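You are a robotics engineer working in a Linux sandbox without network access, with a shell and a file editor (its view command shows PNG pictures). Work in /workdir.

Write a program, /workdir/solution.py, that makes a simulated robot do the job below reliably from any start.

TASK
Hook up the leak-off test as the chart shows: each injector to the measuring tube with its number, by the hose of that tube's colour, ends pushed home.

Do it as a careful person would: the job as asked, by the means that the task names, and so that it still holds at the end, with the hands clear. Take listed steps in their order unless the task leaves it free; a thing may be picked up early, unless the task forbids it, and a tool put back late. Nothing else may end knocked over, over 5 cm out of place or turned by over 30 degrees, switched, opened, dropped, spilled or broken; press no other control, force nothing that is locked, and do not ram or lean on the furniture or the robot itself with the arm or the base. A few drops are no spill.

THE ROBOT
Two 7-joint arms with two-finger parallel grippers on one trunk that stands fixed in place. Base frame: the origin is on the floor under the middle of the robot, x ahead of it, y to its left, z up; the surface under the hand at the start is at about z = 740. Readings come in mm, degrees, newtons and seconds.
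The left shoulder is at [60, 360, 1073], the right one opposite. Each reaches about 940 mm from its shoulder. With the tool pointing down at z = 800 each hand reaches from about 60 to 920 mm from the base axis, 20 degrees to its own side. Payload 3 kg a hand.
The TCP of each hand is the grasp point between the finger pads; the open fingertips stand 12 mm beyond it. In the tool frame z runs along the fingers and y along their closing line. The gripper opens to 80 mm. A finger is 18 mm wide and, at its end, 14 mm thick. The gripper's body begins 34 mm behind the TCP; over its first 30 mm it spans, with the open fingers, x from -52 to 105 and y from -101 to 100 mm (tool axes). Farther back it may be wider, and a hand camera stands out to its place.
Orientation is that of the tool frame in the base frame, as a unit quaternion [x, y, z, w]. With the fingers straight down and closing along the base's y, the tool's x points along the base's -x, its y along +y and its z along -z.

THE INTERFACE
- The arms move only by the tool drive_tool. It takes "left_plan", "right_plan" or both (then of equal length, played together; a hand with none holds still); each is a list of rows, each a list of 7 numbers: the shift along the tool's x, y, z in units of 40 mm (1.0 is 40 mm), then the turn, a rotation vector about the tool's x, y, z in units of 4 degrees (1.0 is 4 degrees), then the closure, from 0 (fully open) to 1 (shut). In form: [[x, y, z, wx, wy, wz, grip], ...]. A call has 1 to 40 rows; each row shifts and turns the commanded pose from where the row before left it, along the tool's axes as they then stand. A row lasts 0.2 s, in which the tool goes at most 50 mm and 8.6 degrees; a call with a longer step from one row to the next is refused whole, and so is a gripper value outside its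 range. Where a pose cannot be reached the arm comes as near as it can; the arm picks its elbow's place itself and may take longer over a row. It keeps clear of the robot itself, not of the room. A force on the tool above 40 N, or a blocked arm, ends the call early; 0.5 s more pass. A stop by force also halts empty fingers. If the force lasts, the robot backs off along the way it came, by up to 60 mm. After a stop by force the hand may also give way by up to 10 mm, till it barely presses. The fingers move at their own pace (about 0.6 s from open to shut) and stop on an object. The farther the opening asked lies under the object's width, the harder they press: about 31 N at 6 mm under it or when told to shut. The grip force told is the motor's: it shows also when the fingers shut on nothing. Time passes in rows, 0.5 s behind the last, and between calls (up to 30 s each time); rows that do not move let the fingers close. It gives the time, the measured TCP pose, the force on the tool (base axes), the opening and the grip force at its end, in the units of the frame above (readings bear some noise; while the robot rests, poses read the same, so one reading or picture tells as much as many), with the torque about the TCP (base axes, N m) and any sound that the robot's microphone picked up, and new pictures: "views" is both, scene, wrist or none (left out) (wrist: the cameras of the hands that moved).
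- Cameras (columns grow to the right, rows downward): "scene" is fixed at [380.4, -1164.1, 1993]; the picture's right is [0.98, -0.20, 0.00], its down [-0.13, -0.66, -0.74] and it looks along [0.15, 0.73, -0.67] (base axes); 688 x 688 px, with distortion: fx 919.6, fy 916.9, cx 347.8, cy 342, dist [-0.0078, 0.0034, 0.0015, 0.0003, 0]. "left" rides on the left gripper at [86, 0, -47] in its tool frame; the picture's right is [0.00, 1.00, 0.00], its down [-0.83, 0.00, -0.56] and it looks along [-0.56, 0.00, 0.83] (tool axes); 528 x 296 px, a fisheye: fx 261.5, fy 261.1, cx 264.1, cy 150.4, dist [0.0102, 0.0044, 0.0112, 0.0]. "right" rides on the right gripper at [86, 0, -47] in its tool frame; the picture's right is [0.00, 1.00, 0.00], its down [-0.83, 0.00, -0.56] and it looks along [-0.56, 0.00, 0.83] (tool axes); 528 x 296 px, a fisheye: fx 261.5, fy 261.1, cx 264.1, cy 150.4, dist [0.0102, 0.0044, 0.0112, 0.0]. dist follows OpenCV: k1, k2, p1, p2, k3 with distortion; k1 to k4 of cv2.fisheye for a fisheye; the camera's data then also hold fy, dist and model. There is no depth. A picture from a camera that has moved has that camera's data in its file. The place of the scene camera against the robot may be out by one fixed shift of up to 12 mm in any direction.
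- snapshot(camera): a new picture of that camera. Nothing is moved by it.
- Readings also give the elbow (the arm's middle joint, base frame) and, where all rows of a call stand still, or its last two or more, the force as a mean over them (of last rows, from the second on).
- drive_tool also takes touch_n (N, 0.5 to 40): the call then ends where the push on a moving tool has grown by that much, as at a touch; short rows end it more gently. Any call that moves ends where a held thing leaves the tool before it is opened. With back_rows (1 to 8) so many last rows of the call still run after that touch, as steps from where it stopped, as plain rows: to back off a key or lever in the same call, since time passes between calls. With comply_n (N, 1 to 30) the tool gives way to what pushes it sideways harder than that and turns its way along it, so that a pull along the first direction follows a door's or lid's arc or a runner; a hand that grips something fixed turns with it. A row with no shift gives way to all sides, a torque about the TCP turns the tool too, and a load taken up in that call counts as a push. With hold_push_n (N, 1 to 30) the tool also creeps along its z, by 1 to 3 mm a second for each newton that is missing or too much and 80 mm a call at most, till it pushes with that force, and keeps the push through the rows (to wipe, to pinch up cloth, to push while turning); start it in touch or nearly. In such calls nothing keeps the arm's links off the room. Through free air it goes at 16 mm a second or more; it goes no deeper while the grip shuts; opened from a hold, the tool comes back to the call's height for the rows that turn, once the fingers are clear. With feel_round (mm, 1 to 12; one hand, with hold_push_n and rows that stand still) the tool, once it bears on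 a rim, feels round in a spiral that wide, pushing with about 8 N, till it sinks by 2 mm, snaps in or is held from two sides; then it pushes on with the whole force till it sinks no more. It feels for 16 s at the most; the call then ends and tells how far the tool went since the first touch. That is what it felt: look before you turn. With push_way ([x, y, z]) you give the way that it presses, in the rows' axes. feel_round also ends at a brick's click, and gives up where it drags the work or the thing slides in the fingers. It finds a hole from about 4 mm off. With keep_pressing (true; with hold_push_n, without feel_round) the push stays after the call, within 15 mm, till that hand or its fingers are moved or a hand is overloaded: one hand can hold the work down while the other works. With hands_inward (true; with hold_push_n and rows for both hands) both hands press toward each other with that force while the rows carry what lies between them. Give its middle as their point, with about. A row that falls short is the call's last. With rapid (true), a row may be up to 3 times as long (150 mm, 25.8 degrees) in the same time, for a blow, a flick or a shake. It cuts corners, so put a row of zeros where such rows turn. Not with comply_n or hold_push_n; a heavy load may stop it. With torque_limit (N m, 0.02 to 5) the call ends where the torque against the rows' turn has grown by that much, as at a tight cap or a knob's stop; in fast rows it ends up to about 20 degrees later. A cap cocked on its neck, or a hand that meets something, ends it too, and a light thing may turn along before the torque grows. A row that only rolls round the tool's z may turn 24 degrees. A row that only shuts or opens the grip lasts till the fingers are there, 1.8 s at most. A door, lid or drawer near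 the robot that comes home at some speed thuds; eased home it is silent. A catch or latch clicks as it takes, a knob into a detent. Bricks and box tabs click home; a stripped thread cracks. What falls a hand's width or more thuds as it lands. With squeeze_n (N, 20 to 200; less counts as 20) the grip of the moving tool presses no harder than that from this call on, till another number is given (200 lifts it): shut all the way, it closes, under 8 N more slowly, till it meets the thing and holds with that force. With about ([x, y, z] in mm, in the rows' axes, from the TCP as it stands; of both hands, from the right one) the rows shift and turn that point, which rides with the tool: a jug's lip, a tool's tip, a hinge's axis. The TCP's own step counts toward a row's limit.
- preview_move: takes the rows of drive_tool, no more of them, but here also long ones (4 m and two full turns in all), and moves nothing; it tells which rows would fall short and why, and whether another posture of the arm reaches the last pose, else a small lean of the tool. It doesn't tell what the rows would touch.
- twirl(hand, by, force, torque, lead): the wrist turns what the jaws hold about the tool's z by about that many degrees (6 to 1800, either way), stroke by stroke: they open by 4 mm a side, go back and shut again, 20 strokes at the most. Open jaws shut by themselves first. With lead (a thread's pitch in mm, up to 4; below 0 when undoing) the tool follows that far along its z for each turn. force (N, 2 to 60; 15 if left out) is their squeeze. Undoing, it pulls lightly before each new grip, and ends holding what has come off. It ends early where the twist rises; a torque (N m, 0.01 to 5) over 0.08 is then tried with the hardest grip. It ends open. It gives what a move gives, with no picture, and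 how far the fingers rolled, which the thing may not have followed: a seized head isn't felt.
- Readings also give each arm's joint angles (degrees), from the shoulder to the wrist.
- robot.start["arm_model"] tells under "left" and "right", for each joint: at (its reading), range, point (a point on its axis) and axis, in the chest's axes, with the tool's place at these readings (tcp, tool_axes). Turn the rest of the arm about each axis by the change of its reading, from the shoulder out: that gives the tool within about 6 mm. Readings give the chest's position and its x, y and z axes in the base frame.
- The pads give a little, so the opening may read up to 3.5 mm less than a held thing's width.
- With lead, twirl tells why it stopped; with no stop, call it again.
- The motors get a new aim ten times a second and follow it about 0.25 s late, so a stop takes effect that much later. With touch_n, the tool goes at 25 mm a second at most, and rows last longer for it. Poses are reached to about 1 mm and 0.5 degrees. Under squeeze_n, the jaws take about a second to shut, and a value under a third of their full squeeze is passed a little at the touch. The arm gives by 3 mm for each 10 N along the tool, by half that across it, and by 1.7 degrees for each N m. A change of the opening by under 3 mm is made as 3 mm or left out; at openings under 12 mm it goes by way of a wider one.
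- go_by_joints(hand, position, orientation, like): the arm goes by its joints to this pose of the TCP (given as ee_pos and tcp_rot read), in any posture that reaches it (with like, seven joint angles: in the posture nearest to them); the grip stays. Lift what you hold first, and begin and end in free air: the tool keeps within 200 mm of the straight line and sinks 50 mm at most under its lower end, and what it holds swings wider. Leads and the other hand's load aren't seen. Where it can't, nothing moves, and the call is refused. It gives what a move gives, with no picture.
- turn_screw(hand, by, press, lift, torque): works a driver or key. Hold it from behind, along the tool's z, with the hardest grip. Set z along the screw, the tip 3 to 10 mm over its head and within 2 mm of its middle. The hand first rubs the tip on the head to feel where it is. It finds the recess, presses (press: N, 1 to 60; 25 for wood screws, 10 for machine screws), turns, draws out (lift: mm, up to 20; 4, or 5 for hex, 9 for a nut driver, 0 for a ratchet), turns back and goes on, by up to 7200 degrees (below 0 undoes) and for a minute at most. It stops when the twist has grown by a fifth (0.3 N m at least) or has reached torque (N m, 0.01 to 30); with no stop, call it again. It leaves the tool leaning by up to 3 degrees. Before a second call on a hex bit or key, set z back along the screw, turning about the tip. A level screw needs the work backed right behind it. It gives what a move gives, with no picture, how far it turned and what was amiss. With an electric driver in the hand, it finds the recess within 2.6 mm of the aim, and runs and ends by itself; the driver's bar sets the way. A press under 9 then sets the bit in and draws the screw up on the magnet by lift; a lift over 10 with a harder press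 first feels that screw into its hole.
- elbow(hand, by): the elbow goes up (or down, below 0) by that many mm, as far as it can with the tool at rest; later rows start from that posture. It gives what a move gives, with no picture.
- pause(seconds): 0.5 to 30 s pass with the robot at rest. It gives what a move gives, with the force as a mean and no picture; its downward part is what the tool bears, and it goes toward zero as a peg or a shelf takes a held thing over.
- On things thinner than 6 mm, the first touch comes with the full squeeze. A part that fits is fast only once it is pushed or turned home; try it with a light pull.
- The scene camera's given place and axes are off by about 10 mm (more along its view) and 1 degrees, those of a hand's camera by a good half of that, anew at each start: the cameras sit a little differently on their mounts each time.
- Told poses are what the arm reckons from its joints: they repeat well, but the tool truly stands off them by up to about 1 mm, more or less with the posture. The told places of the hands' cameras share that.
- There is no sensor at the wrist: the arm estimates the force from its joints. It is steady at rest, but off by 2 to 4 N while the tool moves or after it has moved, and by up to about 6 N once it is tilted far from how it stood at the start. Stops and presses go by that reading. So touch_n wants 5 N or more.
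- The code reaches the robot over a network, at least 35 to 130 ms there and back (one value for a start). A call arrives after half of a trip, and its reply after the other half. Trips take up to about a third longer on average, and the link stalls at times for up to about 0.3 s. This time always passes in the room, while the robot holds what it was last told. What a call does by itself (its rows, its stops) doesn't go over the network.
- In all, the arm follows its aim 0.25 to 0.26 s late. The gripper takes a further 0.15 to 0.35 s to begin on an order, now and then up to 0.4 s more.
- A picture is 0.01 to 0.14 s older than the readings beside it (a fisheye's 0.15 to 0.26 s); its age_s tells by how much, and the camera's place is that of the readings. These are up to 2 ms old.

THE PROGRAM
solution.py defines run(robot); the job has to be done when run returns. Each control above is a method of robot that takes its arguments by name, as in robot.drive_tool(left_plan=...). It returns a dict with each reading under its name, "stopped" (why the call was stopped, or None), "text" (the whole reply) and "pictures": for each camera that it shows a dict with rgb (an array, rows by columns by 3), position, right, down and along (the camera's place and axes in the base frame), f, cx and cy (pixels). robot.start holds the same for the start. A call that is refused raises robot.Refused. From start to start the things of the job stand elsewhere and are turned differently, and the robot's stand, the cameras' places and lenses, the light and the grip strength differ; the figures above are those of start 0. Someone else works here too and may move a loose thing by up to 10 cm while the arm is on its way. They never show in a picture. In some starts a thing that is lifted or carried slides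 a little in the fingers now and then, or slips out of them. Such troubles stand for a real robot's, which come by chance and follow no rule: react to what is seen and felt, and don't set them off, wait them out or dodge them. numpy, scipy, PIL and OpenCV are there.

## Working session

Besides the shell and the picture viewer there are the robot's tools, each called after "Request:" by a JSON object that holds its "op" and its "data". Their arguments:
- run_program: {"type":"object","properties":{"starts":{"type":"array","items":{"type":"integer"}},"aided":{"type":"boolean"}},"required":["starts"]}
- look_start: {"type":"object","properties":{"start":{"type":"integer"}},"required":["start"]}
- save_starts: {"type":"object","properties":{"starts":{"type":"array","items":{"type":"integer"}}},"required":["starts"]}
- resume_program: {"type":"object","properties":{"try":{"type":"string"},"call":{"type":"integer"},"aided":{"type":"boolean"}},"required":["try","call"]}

Start 0 reads:
time_s: 0.0
left_ee_pos: [565.1, 338.7, 1111.7]
left_tcp_rot: [0.0, 1.0, 0.0, 0.0]
left_force: [0.0, 0.0, 0.0]
left_torque: [0.0, 0.0, 0.0]
left_opening: 80.2
left_grasp_force: 0.1
left_joint angles: [-0.4, -8.9, 2.7, 122.6, 0.4, 66.2, 2.1]
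left_elbow: [92.9, 356.1, 1398.0]
right_ee_pos: [479.8, -206.1, 1093.6]
right_tcp_rot: [0.0, 1.0, 0.0, 0.001]
right_force: [0.0, 0.0, 0.0]
right_torque: [0.0, 0.0, 0.0]
right_opening: 80.2
right_grasp_force: 0.1
right_joint angles: [11.0, -18.6, 8.5, 135.1, 3.0, 63.3, 17.7]
right_elbow: [35.0, -353.0, 1399.0]
chest position: [-0.0, -0.1, 1073.1]
chest axes: [[1.0, 0.0, 0.0], [0.0, 1.0, 0.0], [0.0, 0.0, 1.0]]
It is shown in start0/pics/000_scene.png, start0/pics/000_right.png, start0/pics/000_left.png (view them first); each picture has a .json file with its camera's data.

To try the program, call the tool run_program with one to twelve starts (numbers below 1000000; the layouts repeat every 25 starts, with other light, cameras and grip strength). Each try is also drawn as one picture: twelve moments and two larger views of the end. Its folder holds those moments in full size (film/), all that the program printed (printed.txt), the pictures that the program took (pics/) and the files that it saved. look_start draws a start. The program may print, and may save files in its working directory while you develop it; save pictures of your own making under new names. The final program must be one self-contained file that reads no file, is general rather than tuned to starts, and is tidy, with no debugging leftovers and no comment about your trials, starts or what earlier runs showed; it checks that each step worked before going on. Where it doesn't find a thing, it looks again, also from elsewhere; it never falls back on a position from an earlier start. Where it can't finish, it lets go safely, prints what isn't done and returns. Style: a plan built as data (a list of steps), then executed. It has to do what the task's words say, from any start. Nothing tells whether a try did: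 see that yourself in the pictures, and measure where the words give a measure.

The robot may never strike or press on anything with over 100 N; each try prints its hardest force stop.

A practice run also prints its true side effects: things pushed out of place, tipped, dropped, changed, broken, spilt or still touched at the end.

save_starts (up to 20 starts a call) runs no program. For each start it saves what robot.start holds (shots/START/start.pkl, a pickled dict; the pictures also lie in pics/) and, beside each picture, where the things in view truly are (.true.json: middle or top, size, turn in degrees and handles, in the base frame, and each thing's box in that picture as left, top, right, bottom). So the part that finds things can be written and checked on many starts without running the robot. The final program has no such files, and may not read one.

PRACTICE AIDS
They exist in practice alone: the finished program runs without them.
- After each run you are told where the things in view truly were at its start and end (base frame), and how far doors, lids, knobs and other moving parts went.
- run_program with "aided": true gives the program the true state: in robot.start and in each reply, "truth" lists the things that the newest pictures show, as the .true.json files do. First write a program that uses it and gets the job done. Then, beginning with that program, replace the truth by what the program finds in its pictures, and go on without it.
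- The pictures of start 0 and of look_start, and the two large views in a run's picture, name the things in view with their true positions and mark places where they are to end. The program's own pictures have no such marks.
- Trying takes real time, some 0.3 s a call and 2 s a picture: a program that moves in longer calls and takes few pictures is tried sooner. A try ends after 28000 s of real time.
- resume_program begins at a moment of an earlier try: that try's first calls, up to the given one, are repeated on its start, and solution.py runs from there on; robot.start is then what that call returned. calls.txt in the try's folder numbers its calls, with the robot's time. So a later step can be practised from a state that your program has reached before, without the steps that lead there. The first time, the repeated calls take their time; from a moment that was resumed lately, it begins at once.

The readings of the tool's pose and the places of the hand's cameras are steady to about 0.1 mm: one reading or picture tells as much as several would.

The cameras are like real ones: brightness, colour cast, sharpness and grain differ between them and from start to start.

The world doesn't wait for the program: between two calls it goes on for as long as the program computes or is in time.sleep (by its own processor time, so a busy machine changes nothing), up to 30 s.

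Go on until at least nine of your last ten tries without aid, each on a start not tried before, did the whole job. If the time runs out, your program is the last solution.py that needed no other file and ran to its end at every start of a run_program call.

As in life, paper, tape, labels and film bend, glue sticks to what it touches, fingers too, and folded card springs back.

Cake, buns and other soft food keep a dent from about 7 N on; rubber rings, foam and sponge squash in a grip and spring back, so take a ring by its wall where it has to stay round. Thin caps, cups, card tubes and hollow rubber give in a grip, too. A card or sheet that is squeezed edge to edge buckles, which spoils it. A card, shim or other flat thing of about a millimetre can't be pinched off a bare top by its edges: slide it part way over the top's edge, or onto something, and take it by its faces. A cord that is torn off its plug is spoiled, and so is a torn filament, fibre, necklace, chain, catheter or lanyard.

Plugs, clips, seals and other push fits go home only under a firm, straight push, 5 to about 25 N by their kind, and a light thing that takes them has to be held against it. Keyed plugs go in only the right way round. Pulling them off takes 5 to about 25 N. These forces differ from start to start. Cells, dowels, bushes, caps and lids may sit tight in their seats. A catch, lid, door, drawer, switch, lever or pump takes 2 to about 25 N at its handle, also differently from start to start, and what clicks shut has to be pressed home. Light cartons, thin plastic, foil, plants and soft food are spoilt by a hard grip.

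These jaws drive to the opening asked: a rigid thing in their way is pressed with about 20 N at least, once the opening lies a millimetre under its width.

```bash
cd /workdir && ls -laR . | head -50 && cat start0/pics/*.json && nproc && free -g && python3 -c "import cv2, scipy, numpy; print(cv2.__version__, scipy.__version__, numpy.__version__)"
```

```text
.:
total 16
drwxr-xr-x  4 agent agent 4096 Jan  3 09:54 .
drwxr-xr-x 22 root  root  4096 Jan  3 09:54 ..
drwxr-xr-x  2 agent agent 4096 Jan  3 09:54 pics
drwxr-xr-x  3 agent agent 4096 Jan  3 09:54 start0

./pics:
total 8
drwxr-xr-x 2 agent agent 4096 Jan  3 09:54 .
drwxr-xr-x 4 agent agent 4096 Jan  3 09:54 ..

./start0:
total 12
drwxr-xr-x 3 agent agent 4096 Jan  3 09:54 .
drwxr-xr-x 4 agent agent 4096 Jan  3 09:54 ..
drwxr-xr-x 2 agent agent 4096 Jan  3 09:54 pics

./start0/pics:
total 1176
drwxr-xr-x 2 agent agent   4096 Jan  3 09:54 .
drwxr-xr-x 3 agent agent   4096 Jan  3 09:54 ..
-rw-r--r-- 1 agent agent    267 Jan  1  1970 000_left.json
-rw-r--r-- 1 agent agent 258497 Jan  1  1970 000_left.png
-rw-r--r-- 1 agent agent    268 Jan  1  1970 000_right.json
-rw-r--r-- 1 agent agent 227983 Jan  1  1970 000_right.png
-rw-r--r-- 1 agent agent    275 Jan  1  1970 000_scene.json
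-rw-r--r-- 1 agent agent 689793 Jan  1  1970 000_scene.png
{"position": [478.8, 338.7, 1158.4], "right": [-0.0001, 1.0, -0.0013], "down": [0.8272, 0.0008, 0.5619], "along": [0.5619, -0.0011, -0.8272], "f": 261.5, "cx": 264.1, "cy": 150.4, "fy": 261.1, "dist": [0.0102, 0.0044, 0.0112, 0.0], "model": "fisheye", "age_s": 0.233}{"position": [393.9, -206.7, 1141.0], "right": [-0.0008, 1.0, -0.0014], "down": [0.8259, 0.0015, 0.5639], "along": [0.5639, -0.0008, -0.8259], "f": 261.5, "cx": 264.1, "cy": 150.4, "fy": 261.1, "dist": [0.0102, 0.0044, 0.0112, 0.0], "model": "fisheye", "age_s": 0.232}{"position": [380.4, -1164.1, 1993.0], "right": [0.9796, -0.201, 0.0], "down": [-0.1345, -0.6552, -0.7434], "along": [0.1494, 0.7282, -0.6689], "f": 919.6, "cx": 347.8, "cy": 342.0, "fy": 916.9, "dist": [-0.0078, 0.0034, 0.0015, 0.0003, 0], "model": "radial", "age_s": 0.076}2
               total        used        free      shared  buff/cache   available
Mem:               3           0           3           0           0           3
Swap:              0           0           0
4.12.0 1.16.1 2.3.5
```

View /workdir/start0/pics/000_scene.png

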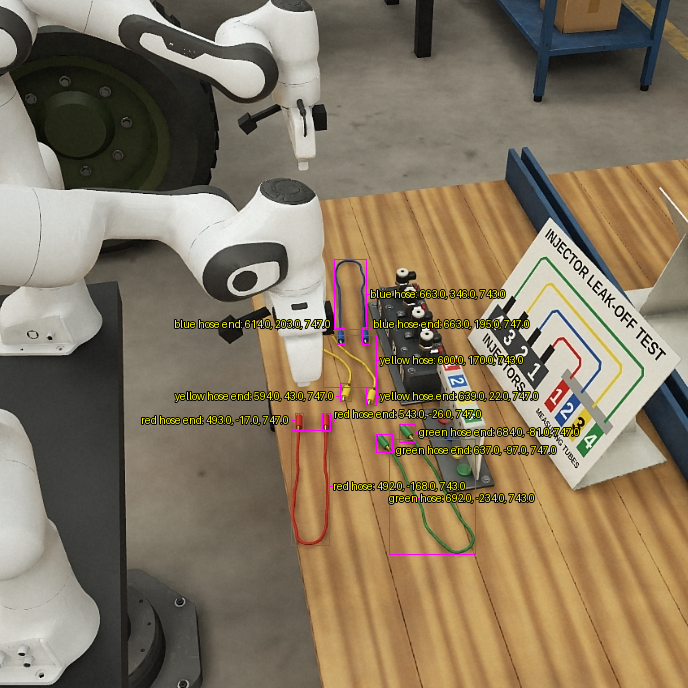

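View /workdir/start0/pics/000_right.png

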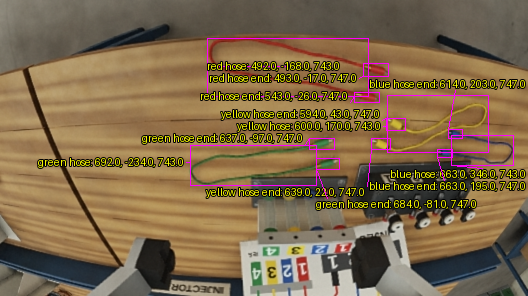

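View /workdir/start0/pics/000_left.png

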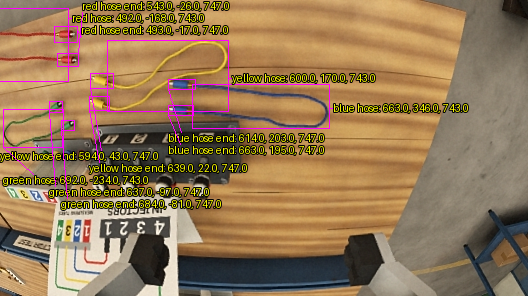

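Request:
{"op": "save_starts", "data": {"starts": [0,1,2,3,4,5,6,7,8,9,10,11]}}

```text
shots/0: start.pkl, pics/000_scene.true.json, pics/000_right.true.json, pics/000_left.true.json
shots/1: start.pkl, pics/000_scene.true.json, pics/000_right.true.json, pics/000_left.true.json
shots/2: start.pkl, pics/000_scene.true.json, pics/000_right.true.json, pics/000_left.true.json
shots/3: start.pkl, pics/000_scene.true.json, pics/000_right.true.json, pics/000_left.true.json
shots/4: start.pkl, pics/000_scene.true.json, pics/000_right.true.json, pics/000_left.true.json
shots/5: start.pkl, pics/000_scene.true.json, pics/000_right.true.json, pics/000_left.true.json
shots/6: start.pkl, pics/000_scene.true.json, pics/000_right.true.json, pics/000_left.true.json
shots/7: start.pkl, pics/000_scene.true.json, pics/000_right.true.json, pics/000_left.true.json
shots/8: start.pkl, pics/000_scene.true.json, pics/000_right.true.json, pics/000_left.true.json
shots/9: start.pkl, pics/000_scene.true.json, pics/000_right.true.json, pics/000_left.true.json
shots/10: start.pkl, pics/000_scene.true.json, pics/000_right.true.json, pics/000_left.true.json
shots/11: start.pkl, pics/000_scene.true.json, pics/000_right.true.json, pics/000_left.true.json
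```

Request:
{"op": "look_start", "data": {"start": 1}}

```text
time_s: 0.0
left_ee_pos: [503.5, 115.5, 1118.1]
left_tcp_rot: [0.0, 1.0, 0.0, 0.0]
left_force: [0.0, 0.0, 0.0]
left_torque: [0.0, 0.0, 0.0]
left_opening: 79.9
left_grasp_force: 0.0
left_joint angles: [23.1, -9.0, 5.4, 121.7, 0.9, 67.2, 28.1]
left_elbow: [86.0, 340.0, 1398.0]
right_ee_pos: [540.3, -305.8, 1070.9]
right_tcp_rot: [0.0, 1.0, 0.0, 0.0]
right_force: [0.0, 0.0, 0.0]
right_torque: [0.0, 0.0, 0.0]
right_opening: 79.9
right_grasp_force: 0.0
right_joint angles: [2.6, -10.8, 3.7, 130.9, 0.8, 60.0, 5.8]
right_elbow: [81.0, -354.0, 1399.2]
chest position: [-0.1, 0.1, 1073.1]
chest axes: [[1.0, 0.0, 0.0], [0.0, 1.0, 0.0], [0.0, 0.0, 1.0]]
pictures: runs/002_start1/pics/000_scene.png, runs/002_start1/pics/000_right.png, runs/002_start1/pics/000_left.png
```

```bash
cd /workdir && ls -R shots/0 runs; cat shots/0/pics/000_scene.true.json; echo; python3 -c "
import pickle
d=pickle.load(open('shots/0/start.pkl','rb'))
for k,v in d.items():
    if k=='pictures':
        for c,p in v.items(): print(c,{a:(b if a!='rgb' else b.shape) for a,b in p.items()})
    else: print(k,':',v)
"
```

```text
runs:
002_start1

runs/002_start1:
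pics

runs/002_start1/pics:
000_left.json
000_left.png
000_right.json
000_right.png
000_scene.json
000_scene.png

shots/0:
pics
start.pkl

shots/0/pics:
000_left.json
000_left.png
000_left.true.json
000_right.json
000_right.png
000_right.true.json
000_scene.json
000_scene.png
000_scene.true.json
{"time_s": 0.0, "things": [{"name": "red hose", "centre": [492.0, -168.0, 743.0], "corners": [[490.0, -37.0, 747.0], [454.0, -276.0, 742.0], [488.0, -281.0, 742.0], [539.0, -46.0, 747.0]], "top_z": 747.0, "box": [291, 430, 329, 545]}, {"name": "red hose end", "centre": [493.0, -17.0, 747.0], "size": [14.0, 14.0, 46.0], "yaw": 10.0, "tilt": 90, "foot_top_z": [740.0, 754.0], "box": [295, 413, 303, 431]}, {"name": "red hose end", "centre": [543.0, -26.0, 747.0], "size": [14.0, 14.0, 46.0], "yaw": 162.0, "tilt": 90, "foot_top_z": [740.0, 754.0], "box": [322, 413, 330, 431]}, {"name": "blue hose", "centre": [663.0, 346.0, 743.0], "corners": [[660.0, 455.0, 742.0], [617.0, 224.0, 747.0], [667.0, 215.0, 747.0], [699.0, 448.0, 742.0]], "top_z": 747.0, "box": [334, 259, 366, 329]}, {"name": "blue hose end", "centre": [614.0, 203.0, 747.0], "size": [14.0, 14.0, 46.0], "yaw": 8.0, "tilt": 90, "foot_top_z": [740.0, 754.0], "box": [337, 328, 345, 344]}, {"name": "blue hose end", "centre": [663.0, 195.0, 747.0], "size": [14.0, 14.0, 46.0], "yaw": 107.0, "tilt": 90, "foot_top_z": [740.0, 754.0], "box": [362, 327, 369, 344]}, {"name": "yellow hose", "centre": [600.0, 170.0, 743.0], "corners": [[582.0, 280.0, 742.0], [549.0, 272.0, 742.0], [602.0, 62.0, 747.0], [648.0, 41.0, 747.0]], "top_z": 747.0, "box": [323, 335, 376, 387]}, {"name": "yellow hose end", "centre": [594.0, 43.0, 747.0], "size": [14.0, 14.0, 46.0], "yaw": 18.0, "tilt": 90, "foot_top_z": [740.0, 754.0], "box": [340, 383, 351, 401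]}, {"name": "yellow hose end", "centre": [639.0, 22.0, 747.0], "size": [14.0, 14.0, 46.0], "yaw": 151.0, "tilt": 90, "foot_top_z": [740.0, 754.0], "box": [366, 387, 376, 405]}, {"name": "green hose", "centre": [692.0, -234.0, 743.0], "corners": [[691.0, -101.0, 747.0], [643.0, -117.0, 747.0], [694.0, -345.0, 742.0], [731.0, -339.0, 742.0]], "top_z": 747.0, "box": [389, 439, 475, 554]}, {"name": "green hose end", "centre": [637.0, -97.0, 747.0], "size": [14.0, 14.0, 46.0], "yaw": -167.0, "tilt": 90, "foot_top_z": [740.0, 754.0], "box": [376, 434, 392, 452]}, {"name": "green hose end", "centre": [684.0, -81.0, 747.0], "size": [14.0, 14.0, 46.0], "yaw": 24.0, "tilt": 90, "foot_top_z": [740.0, 754.0], "box": [399, 424, 415, 442]}]}
stopped : None
text : time_s: 0.0
left_ee_pos: [565.1, 338.7, 1111.7]
left_tcp_rot: [0.0, 1.0, 0.0, 0.0]
left_force: [0.0, 0.0, 0.0]
left_torque: [0.0, 0.0, 0.0]
left_opening: 80.2
left_grasp_force: 0.1
left_joint angles: [-0.4, -8.9, 2.7, 122.6, 0.4, 66.2, 2.1]
left_elbow: [92.9, 356.1, 1398.0]
right_ee_pos: [479.8, -206.1, 1093.6]
right_tcp_rot: [0.0, 1.0, 0.0, 0.001]
right_force: [0.0, 0.0, 0.0]
right_torque: [0.0, 0.0, 0.0]
right_opening: 80.2
right_grasp_force: 0.1
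right_joint angles: [11.0, -18.6, 8.5, 135.1, 3.0, 63.3, 17.7]
right_elbow: [35.0, -353.0, 1399.0]
chest position: [-0.0, -0.1, 1073.1]
chest axes: [[1.0, 0.0, 0.0], [0.0, 1.0, 0.0], [0.0, 0.0, 1.0]]
time_s : 0.0
left_ee_pos : [565.1, 338.7, 1111.7]
left_tcp_rot : [0.0, 1.0, 0.0, 0.0]
left_force : [0.0, 0.0, 0.0]
left_torque : [0.0, 0.0, 0.0]
left_opening : 80.2
left_grasp_force : 0.1
left_joint angles : [-0.4, -8.9, 2.7, 122.6, 0.4, 66.2, 2.1]
left_elbow : [92.9, 356.1, 1398.0]
right_ee_pos : [479.8, -206.1, 1093.6]
right_tcp_rot : [0.0, 1.0, 0.0, 0.001]
right_force : [0.0, 0.0, 0.0]
right_torque : [0.0, 0.0, 0.0]
right_opening : 80.2
right_grasp_force : 0.1
right_joint angles : [11.0, -18.6, 8.5, 135.1, 3.0, 63.3, 17.7]
right_elbow : [35.0, -353.0, 1399.0]
chest position : [-0.0, -0.1, 1073.1]
chest axes : [[1.0, 0.0, 0.0], [0.0, 1.0, 0.0], [0.0, 0.0, 1.0]]
scene {'position': array([  380.4, -1164.1,  1993. ]), 'right': array([ 0.9796, -0.201 ,  0.    ]), 'down': array([-0.1345, -0.6552, -0.7434]), 'along': array([ 0.1494,  0.7282, -0.6689]), 'f': 919.6, 'cx': 347.8, 'cy': 342.0, 'fy': 916.9, 'dist': array([-0.0078,  0.0034,  0.0015,  0.0003,  0.    ]), 'model': 'radial', 'age_s': 0.076, 'rgb': (688, 688, 3)}
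right {'position': array([ 393.9, -206.7, 1141. ]), 'right': array([-8.0e-04,  1.0e+00, -1.4e-03]), 'down': array([0.8259, 0.0015, 0.5639]), 'along': array([ 5.639e-01, -8.000e-04, -8.259e-01]), 'f': 261.5, 'cx': 264.1, 'cy': 150.4, 'fy': 261.1, 'dist': array([0.0102, 0.0044, 0.0112, 0.    ]), 'model': 'fisheye', 'age_s': 0.232, 'rgb': (296, 528, 3)}
left {'position': array([ 478.8,  338.7, 1158.4]), 'right': array([-1.0e-04,  1.0e+00, -1.3e-03]), 'down': array([8.272e-01, 8.000e-04, 5.619e-01]), 'along': array([ 0.5619, -0.0011, -0.8272]), 'f': 261.5, 'cx': 264.1, 'cy': 150.4, 'fy': 261.1, 'dist': array([0.0102, 0.0044, 0.0112, 0.    ]), 'model': 'fisheye', 'age_s': 0.233, 'rgb': (296, 528, 3)}
arm_model : {'left': {'at': [-0.42, -8.88, 2.7, 122.65, 0.44, 66.21, 2.08], 'range': [[-164.0, 164.0], [-99.0, 99.0], [-164.0, 164.0], [6.0, 174.0], [-164.0, 164.0], [-33.0, 179.0], [-209.0, 119.0]], 'point': [[60.0, 360.0, 0.0], [60.0, 360.0, 0.0], [11.2, 359.6, 312.2], [92.7, 356.4, 324.9], [477.1, 341.8, 245.6], [477.1, 341.8, 245.6], [565.0, 338.7, 138.6]], 'axis': [[0.0, 0.0, -1.0], [-0.0073, 1.0, 0.0], [0.1543, 0.0011, -0.988], [0.0393, 0.9992, 0.0073], [-0.9145, 0.033, 0.4032], [0.0361, 0.9993, 0.0002], [-0.0002, -0.0002, 1.0]], 'slides': [False, False, False, False, False, False, False], 'tcp': [565.1, 338.7, 38.6], 'tool_axes': [[-1.0, -0.0001, -0.0002], [-0.0001, 1.0, 0.0002], [0.0002, 0.0002, -1.0]]}, 'right': {'at': [11.02, -18.62, 8.49, 135.05, 2.98, 63.3, 17.71], 'range': [[-164.0, 164.0], [-99.0, 99.0], [-164.0, 164.0], [6.0, 174.0], [-164.0, 164.0], [-33.0, 179.0], [-209.0, 119.0]], 'point': [[60.0, -360.0, 0.0], [60.0, -360.0, 0.0], [-39.0, -379.3, 299.5], [34.5, -352.6, 325.5], [395.4, -232.7, 227.3], [395.4, -232.7, 227.3], [479.5, -205.9, 120.5]], 'axis': [[0.0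, 0.0, 1.0], [-0.1911, 0.9816, 0.0], [-0.3134, -0.061, 0.9477], [-0.3263, 0.9441, -0.0471], [0.8519, 0.2721, -0.4476], [-0.3046, 0.9525, -0.0007], [0.0021, 0.0, -1.0]], 'slides': [False, False, False, False, False, False, False], 'tcp': [479.7, -205.9, 20.5], 'tool_axes': [[-1.0, -0.0005, -0.0021], [-0.0005, 1.0, 0.0], [0.0021, 0.0, -1.0]]}}
```

View /workdir/runs/002_start1/pics/000_scene.png

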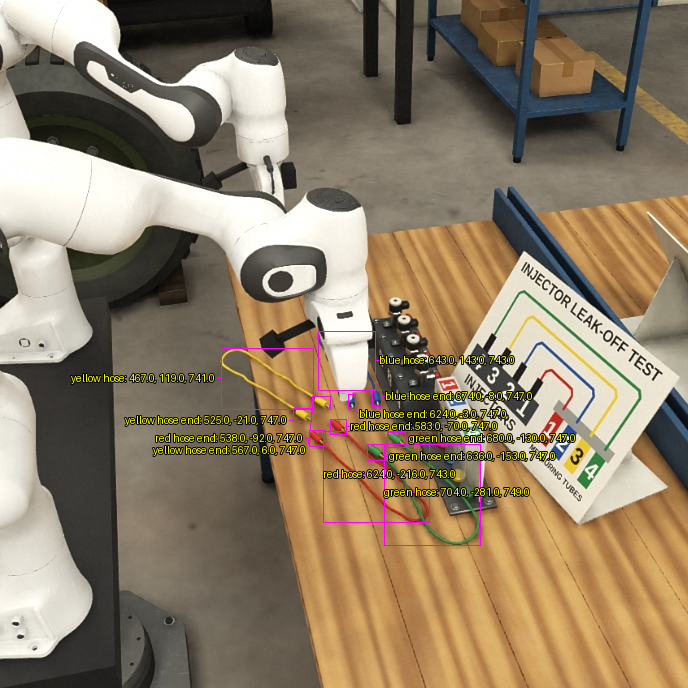

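Request:
{"op": "save_starts", "data": {"starts": [12,13,14,15,16,17,18,19,20,21,22,23,24]}}

```text
shots/12: start.pkl, pics/000_scene.true.json, pics/000_right.true.json, pics/000_left.true.json
shots/13: start.pkl, pics/000_scene.true.json, pics/000_right.true.json, pics/000_left.true.json
shots/14: start.pkl, pics/000_scene.true.json, pics/000_right.true.json, pics/000_left.true.json
shots/15: start.pkl, pics/000_scene.true.json, pics/000_right.true.json, pics/000_left.true.json
shots/16: start.pkl, pics/000_scene.true.json, pics/000_right.true.json, pics/000_left.true.json
shots/17: start.pkl, pics/000_scene.true.json, pics/000_right.true.json, pics/000_left.true.json
shots/18: start.pkl, pics/000_scene.true.json, pics/000_right.true.json, pics/000_left.true.json
shots/19: start.pkl, pics/000_scene.true.json, pics/000_right.true.json, pics/000_left.true.json
shots/20: start.pkl, pics/000_scene.true.json, pics/000_right.true.json, pics/000_left.true.json
shots/21: start.pkl, pics/000_scene.true.json, pics/000_right.true.json, pics/000_left.true.json
shots/22: start.pkl, pics/000_scene.true.json, pics/000_right.true.json, pics/000_left.true.json
shots/23: start.pkl, pics/000_scene.true.json, pics/000_right.true.json, pics/000_left.true.json
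shots/24: start.pkl, pics/000_scene.true.json, pics/000_right.true.json, pics/000_left.true.json
```

```bash
mkdir -p /workdir/dev /workdir/v && cd /workdir && cat > dev/mont.py <<'E'
import pickle, cv2, numpy as np
for g in range(3):
    ims=[]
    for s in range(g*9,min(25,g*9+9)):
        d=pickle.load(open(f'shots/{s}/start.pkl','rb'))
        im=d['pictures']['scene']['rgb'][150:650,188:688,::-1].copy()
        cv2.putText(im,str(s),(5,25),0,1,(0,0,255),2)
        ims.append(im)
    while len(ims)<9: ims.append(np.zeros_like(ims[0]))
    cv2.imwrite(f'v/m{g}.png',np.vstack([np.hstack(ims[i*3:i*3+3]) for i in range(3)]))
for s in range(25):
    d=pickle.load(open(f'shots/{s}/start.pkl','rb'))
    print(s,d['left_ee_pos'],d['right_ee_pos'],d['pictures']['scene']['position'],d['pictures']['left']['f'],d['pictures']['left']['rgb'].shape,d['chest position'])
E
python3 dev/mont.py
```

```text
0 [565.1, 338.7, 1111.7] [479.8, -206.1, 1093.6] [  380.4 -1164.1  1993. ] 261.5 (296, 528, 3) [-0.0, -0.1, 1073.1]
1 [503.5, 115.5, 1118.1] [540.3, -305.8, 1070.9] [  335.  -1351.8  1900. ] 261.5 (296, 528, 3) [-0.1, 0.1, 1073.1]
2 [610.4, 291.3, 1074.5] [588.0, -172.5, 1051.7] [ 575.3  714.8 1439.9] 261.5 (296, 528, 3) [-0.1, -0.1, 1073.0]
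3 [527.7, 191.7, 1123.5] [492.2, -267.3, 1136.9] [ 332.  -967.6 1631.9] 261.5 (296, 528, 3) [0.2, -0.0, 1073.2]
4 [495.3, 304.8, 1060.4] [533.0, -221.7, 1119.3] [ 480.7  779.9 1340.1] 261.5 (296, 528, 3) [0.0, 0.1, 1072.9]
5 [528.1, 207.4, 1133.5] [578.7, -187.0, 1118.1] [ 670.3 -525.  1614.9] 261.5 (296, 528, 3) [0.0, 0.0, 1073.0]
6 [624.6, 223.8, 1124.9] [576.3, -248.8, 1079.0] [ 496.3   16.6 1754.2] 261.5 (296, 528, 3) [0.0, -0.0, 1072.8]
7 [481.4, 304.5, 1092.1] [658.4, -206.8, 1091.1] [ 203.8 1016.4 1501.6] 261.5 (296, 528, 3) [-0.1, -0.2, 1072.9]
8 [523.2, 310.9, 1103.0] [584.2, -230.2, 1087.9] [ 495.5 -979.7 1641.4] 261.5 (296, 528, 3) [0.1, -0.1, 1073.0]
9 [532.6, 406.6, 1057.5] [407.2, -55.6, 1053.7] [ 503.1  831.7 1356.5] 261.5 (296, 528, 3) [0.0, 0.1, 1073.0]
10 [523.4, 323.8, 1039.4] [508.8, -227.0, 1124.3] [ 311.1   19.8 1772.1] 261.5 (296, 528, 3) [-0.0, 0.1, 1072.9]
11 [534.7, 234.1, 1115.7] [549.3, -301.5, 1048.8] [ 499.6  599.8 1451. ] 261.5 (296, 528, 3) [-0.1, 0.0, 1072.9]
12 [491.6, 265.4, 1067.5] [609.5, -240.7, 1083.1] [ 411.4  886.2 1764.6] 261.5 (296, 528, 3) [0.1, 0.0, 1072.9]
13 [565.8, 244.4, 1061.6] [552.7, -272.4, 1133.3] [ 429.7 1267.3 1845.2] 261.5 (296, 528, 3) [-0.1, 0.2, 1072.9]
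14 [480.0, 329.1, 1067.4] [591.0, -93.9, 1125.4] [ 177.9 1065.  1541.3] 261.5 (296, 528, 3) [0.1, -0.1, 1073.1]
15 [563.9, 298.6, 1102.2] [637.9, -229.3, 1077.5] [ 422.8   46.  1765.8] 261.5 (296, 528, 3) [-0.1, 0.2, 1073.2]
16 [591.5, 191.7, 1125.1] [577.7, -247.5, 1131.8] [ -71.7  974.1 1981.6] 261.5 (296, 528, 3) [-0.0, 0.0, 1072.9]
17 [478.0, 246.0, 1109.9] [563.8, -254.0, 1081.9] [ 343.2  701.3 1338. ] 261.5 (296, 528, 3) [0.0, -0.0, 1073.1]
18 [473.4, 290.3, 1086.8] [637.9, -186.5, 1091.5] [ 394.3  702.  1371.6] 261.5 (296, 528, 3) [0.0, -0.1, 1072.8]
19 [549.9, 330.3, 1046.8] [511.9, -125.7, 1044.5] [ -89.4 1693.  2122.6] 261.5 (296, 528, 3) [0.1, -0.1, 1072.8]
20 [508.8, 255.3, 1136.8] [523.7, -211.2, 1113.3] [  19.5 1337.8 1731.4] 261.5 (296, 528, 3) [0.1, -0.1, 1073.1]
21 [589.0, 369.0, 1071.2] [613.2, -155.2, 1107.6] [ 142.7 -848.9 1614.9] 261.5 (296, 528, 3) [0.1, -0.1, 1073.2]
22 [494.9, 401.0, 1117.6] [530.3, -153.0, 1077.3] [ 376.7  -12.7 1752.3] 261.5 (296, 528, 3) [-0.0, -0.1, 1072.9]
23 [562.0, 263.4, 1085.4] [618.2, -257.5, 1059.0] [ 467.7  684.4 1426.9] 261.5 (296, 528, 3) [-0.2, -0.2, 1073.1]
24 [464.3, 241.7, 1043.3] [523.6, -149.0, 1082.0] [ 290.8 -875.7 1650.3] 261.5 (296, 528, 3) [-0.0, 0.1, 1073.0]
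```

View /workdir/v/m0.png

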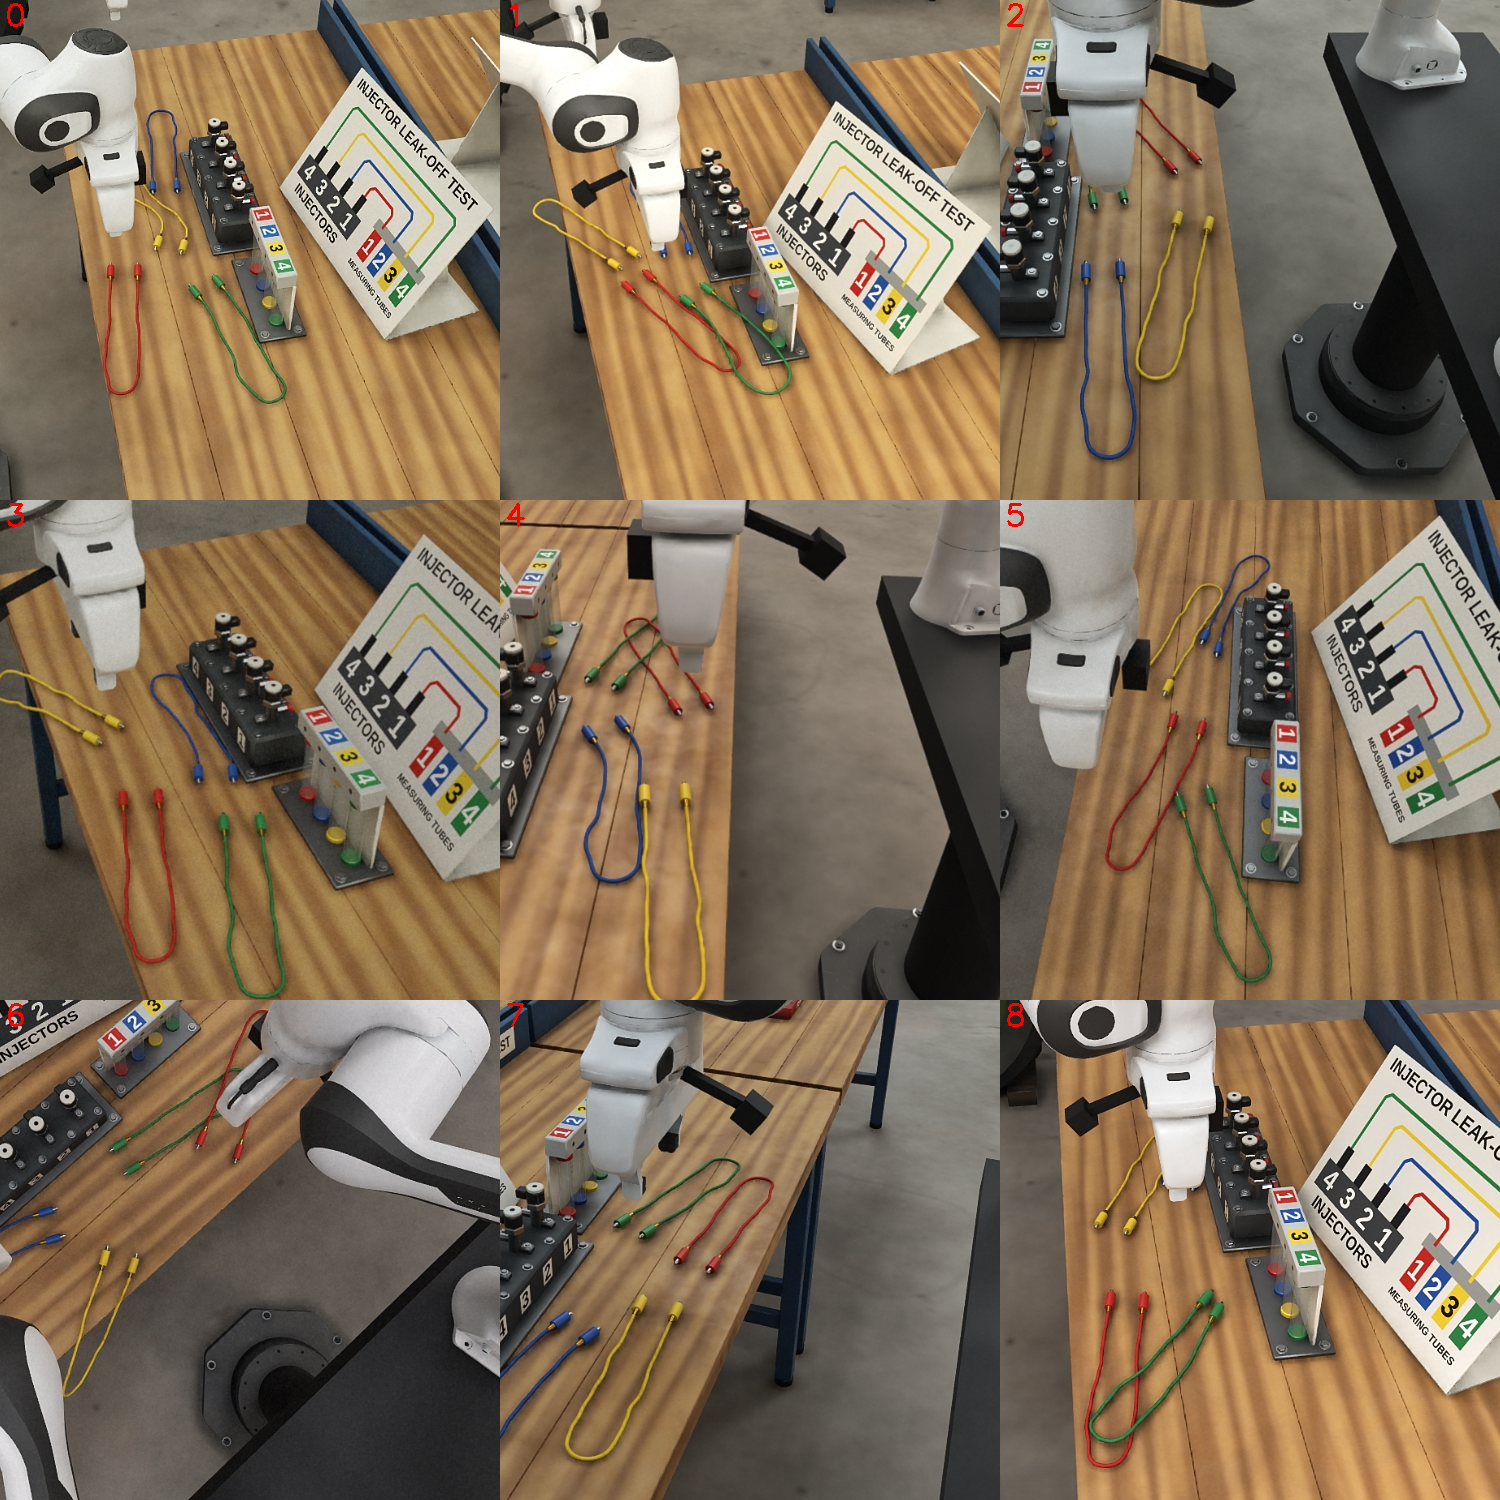

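```bash
cd /workdir && cat > dev/mont.py <<'E'
import pickle, cv2, numpy as np
for g in range(2):
    ims=[]
    for s in range(9+g*8,min(25,9+g*8+8)):
        d=pickle.load(open(f'shots/{s}/start.pkl','rb'))
        im=cv2.resize(d['pictures']['scene']['rgb'][:,:,::-1].copy(),(480,480),interpolation=cv2.INTER_AREA)
        cv2.putText(im,str(s),(5,25),0,1,(0,0,255),2)
        ims.append(im)
    cv2.imwrite(f'v/m{g}.png',np.vstack([np.hstack(ims[i*4:i*4+4]) for i in range(2)]))
d=pickle.load(open(f'shots/4/start.pkl','rb'))
cv2.imwrite('v/z.png',cv2.resize(d['pictures']['scene']['rgb'][150:550,50:450,::-1],None,fx=3,fy=3,interpolation=cv2.INTER_CUBIC))
E
python3 dev/mont.py
```

```text
(no output)
```

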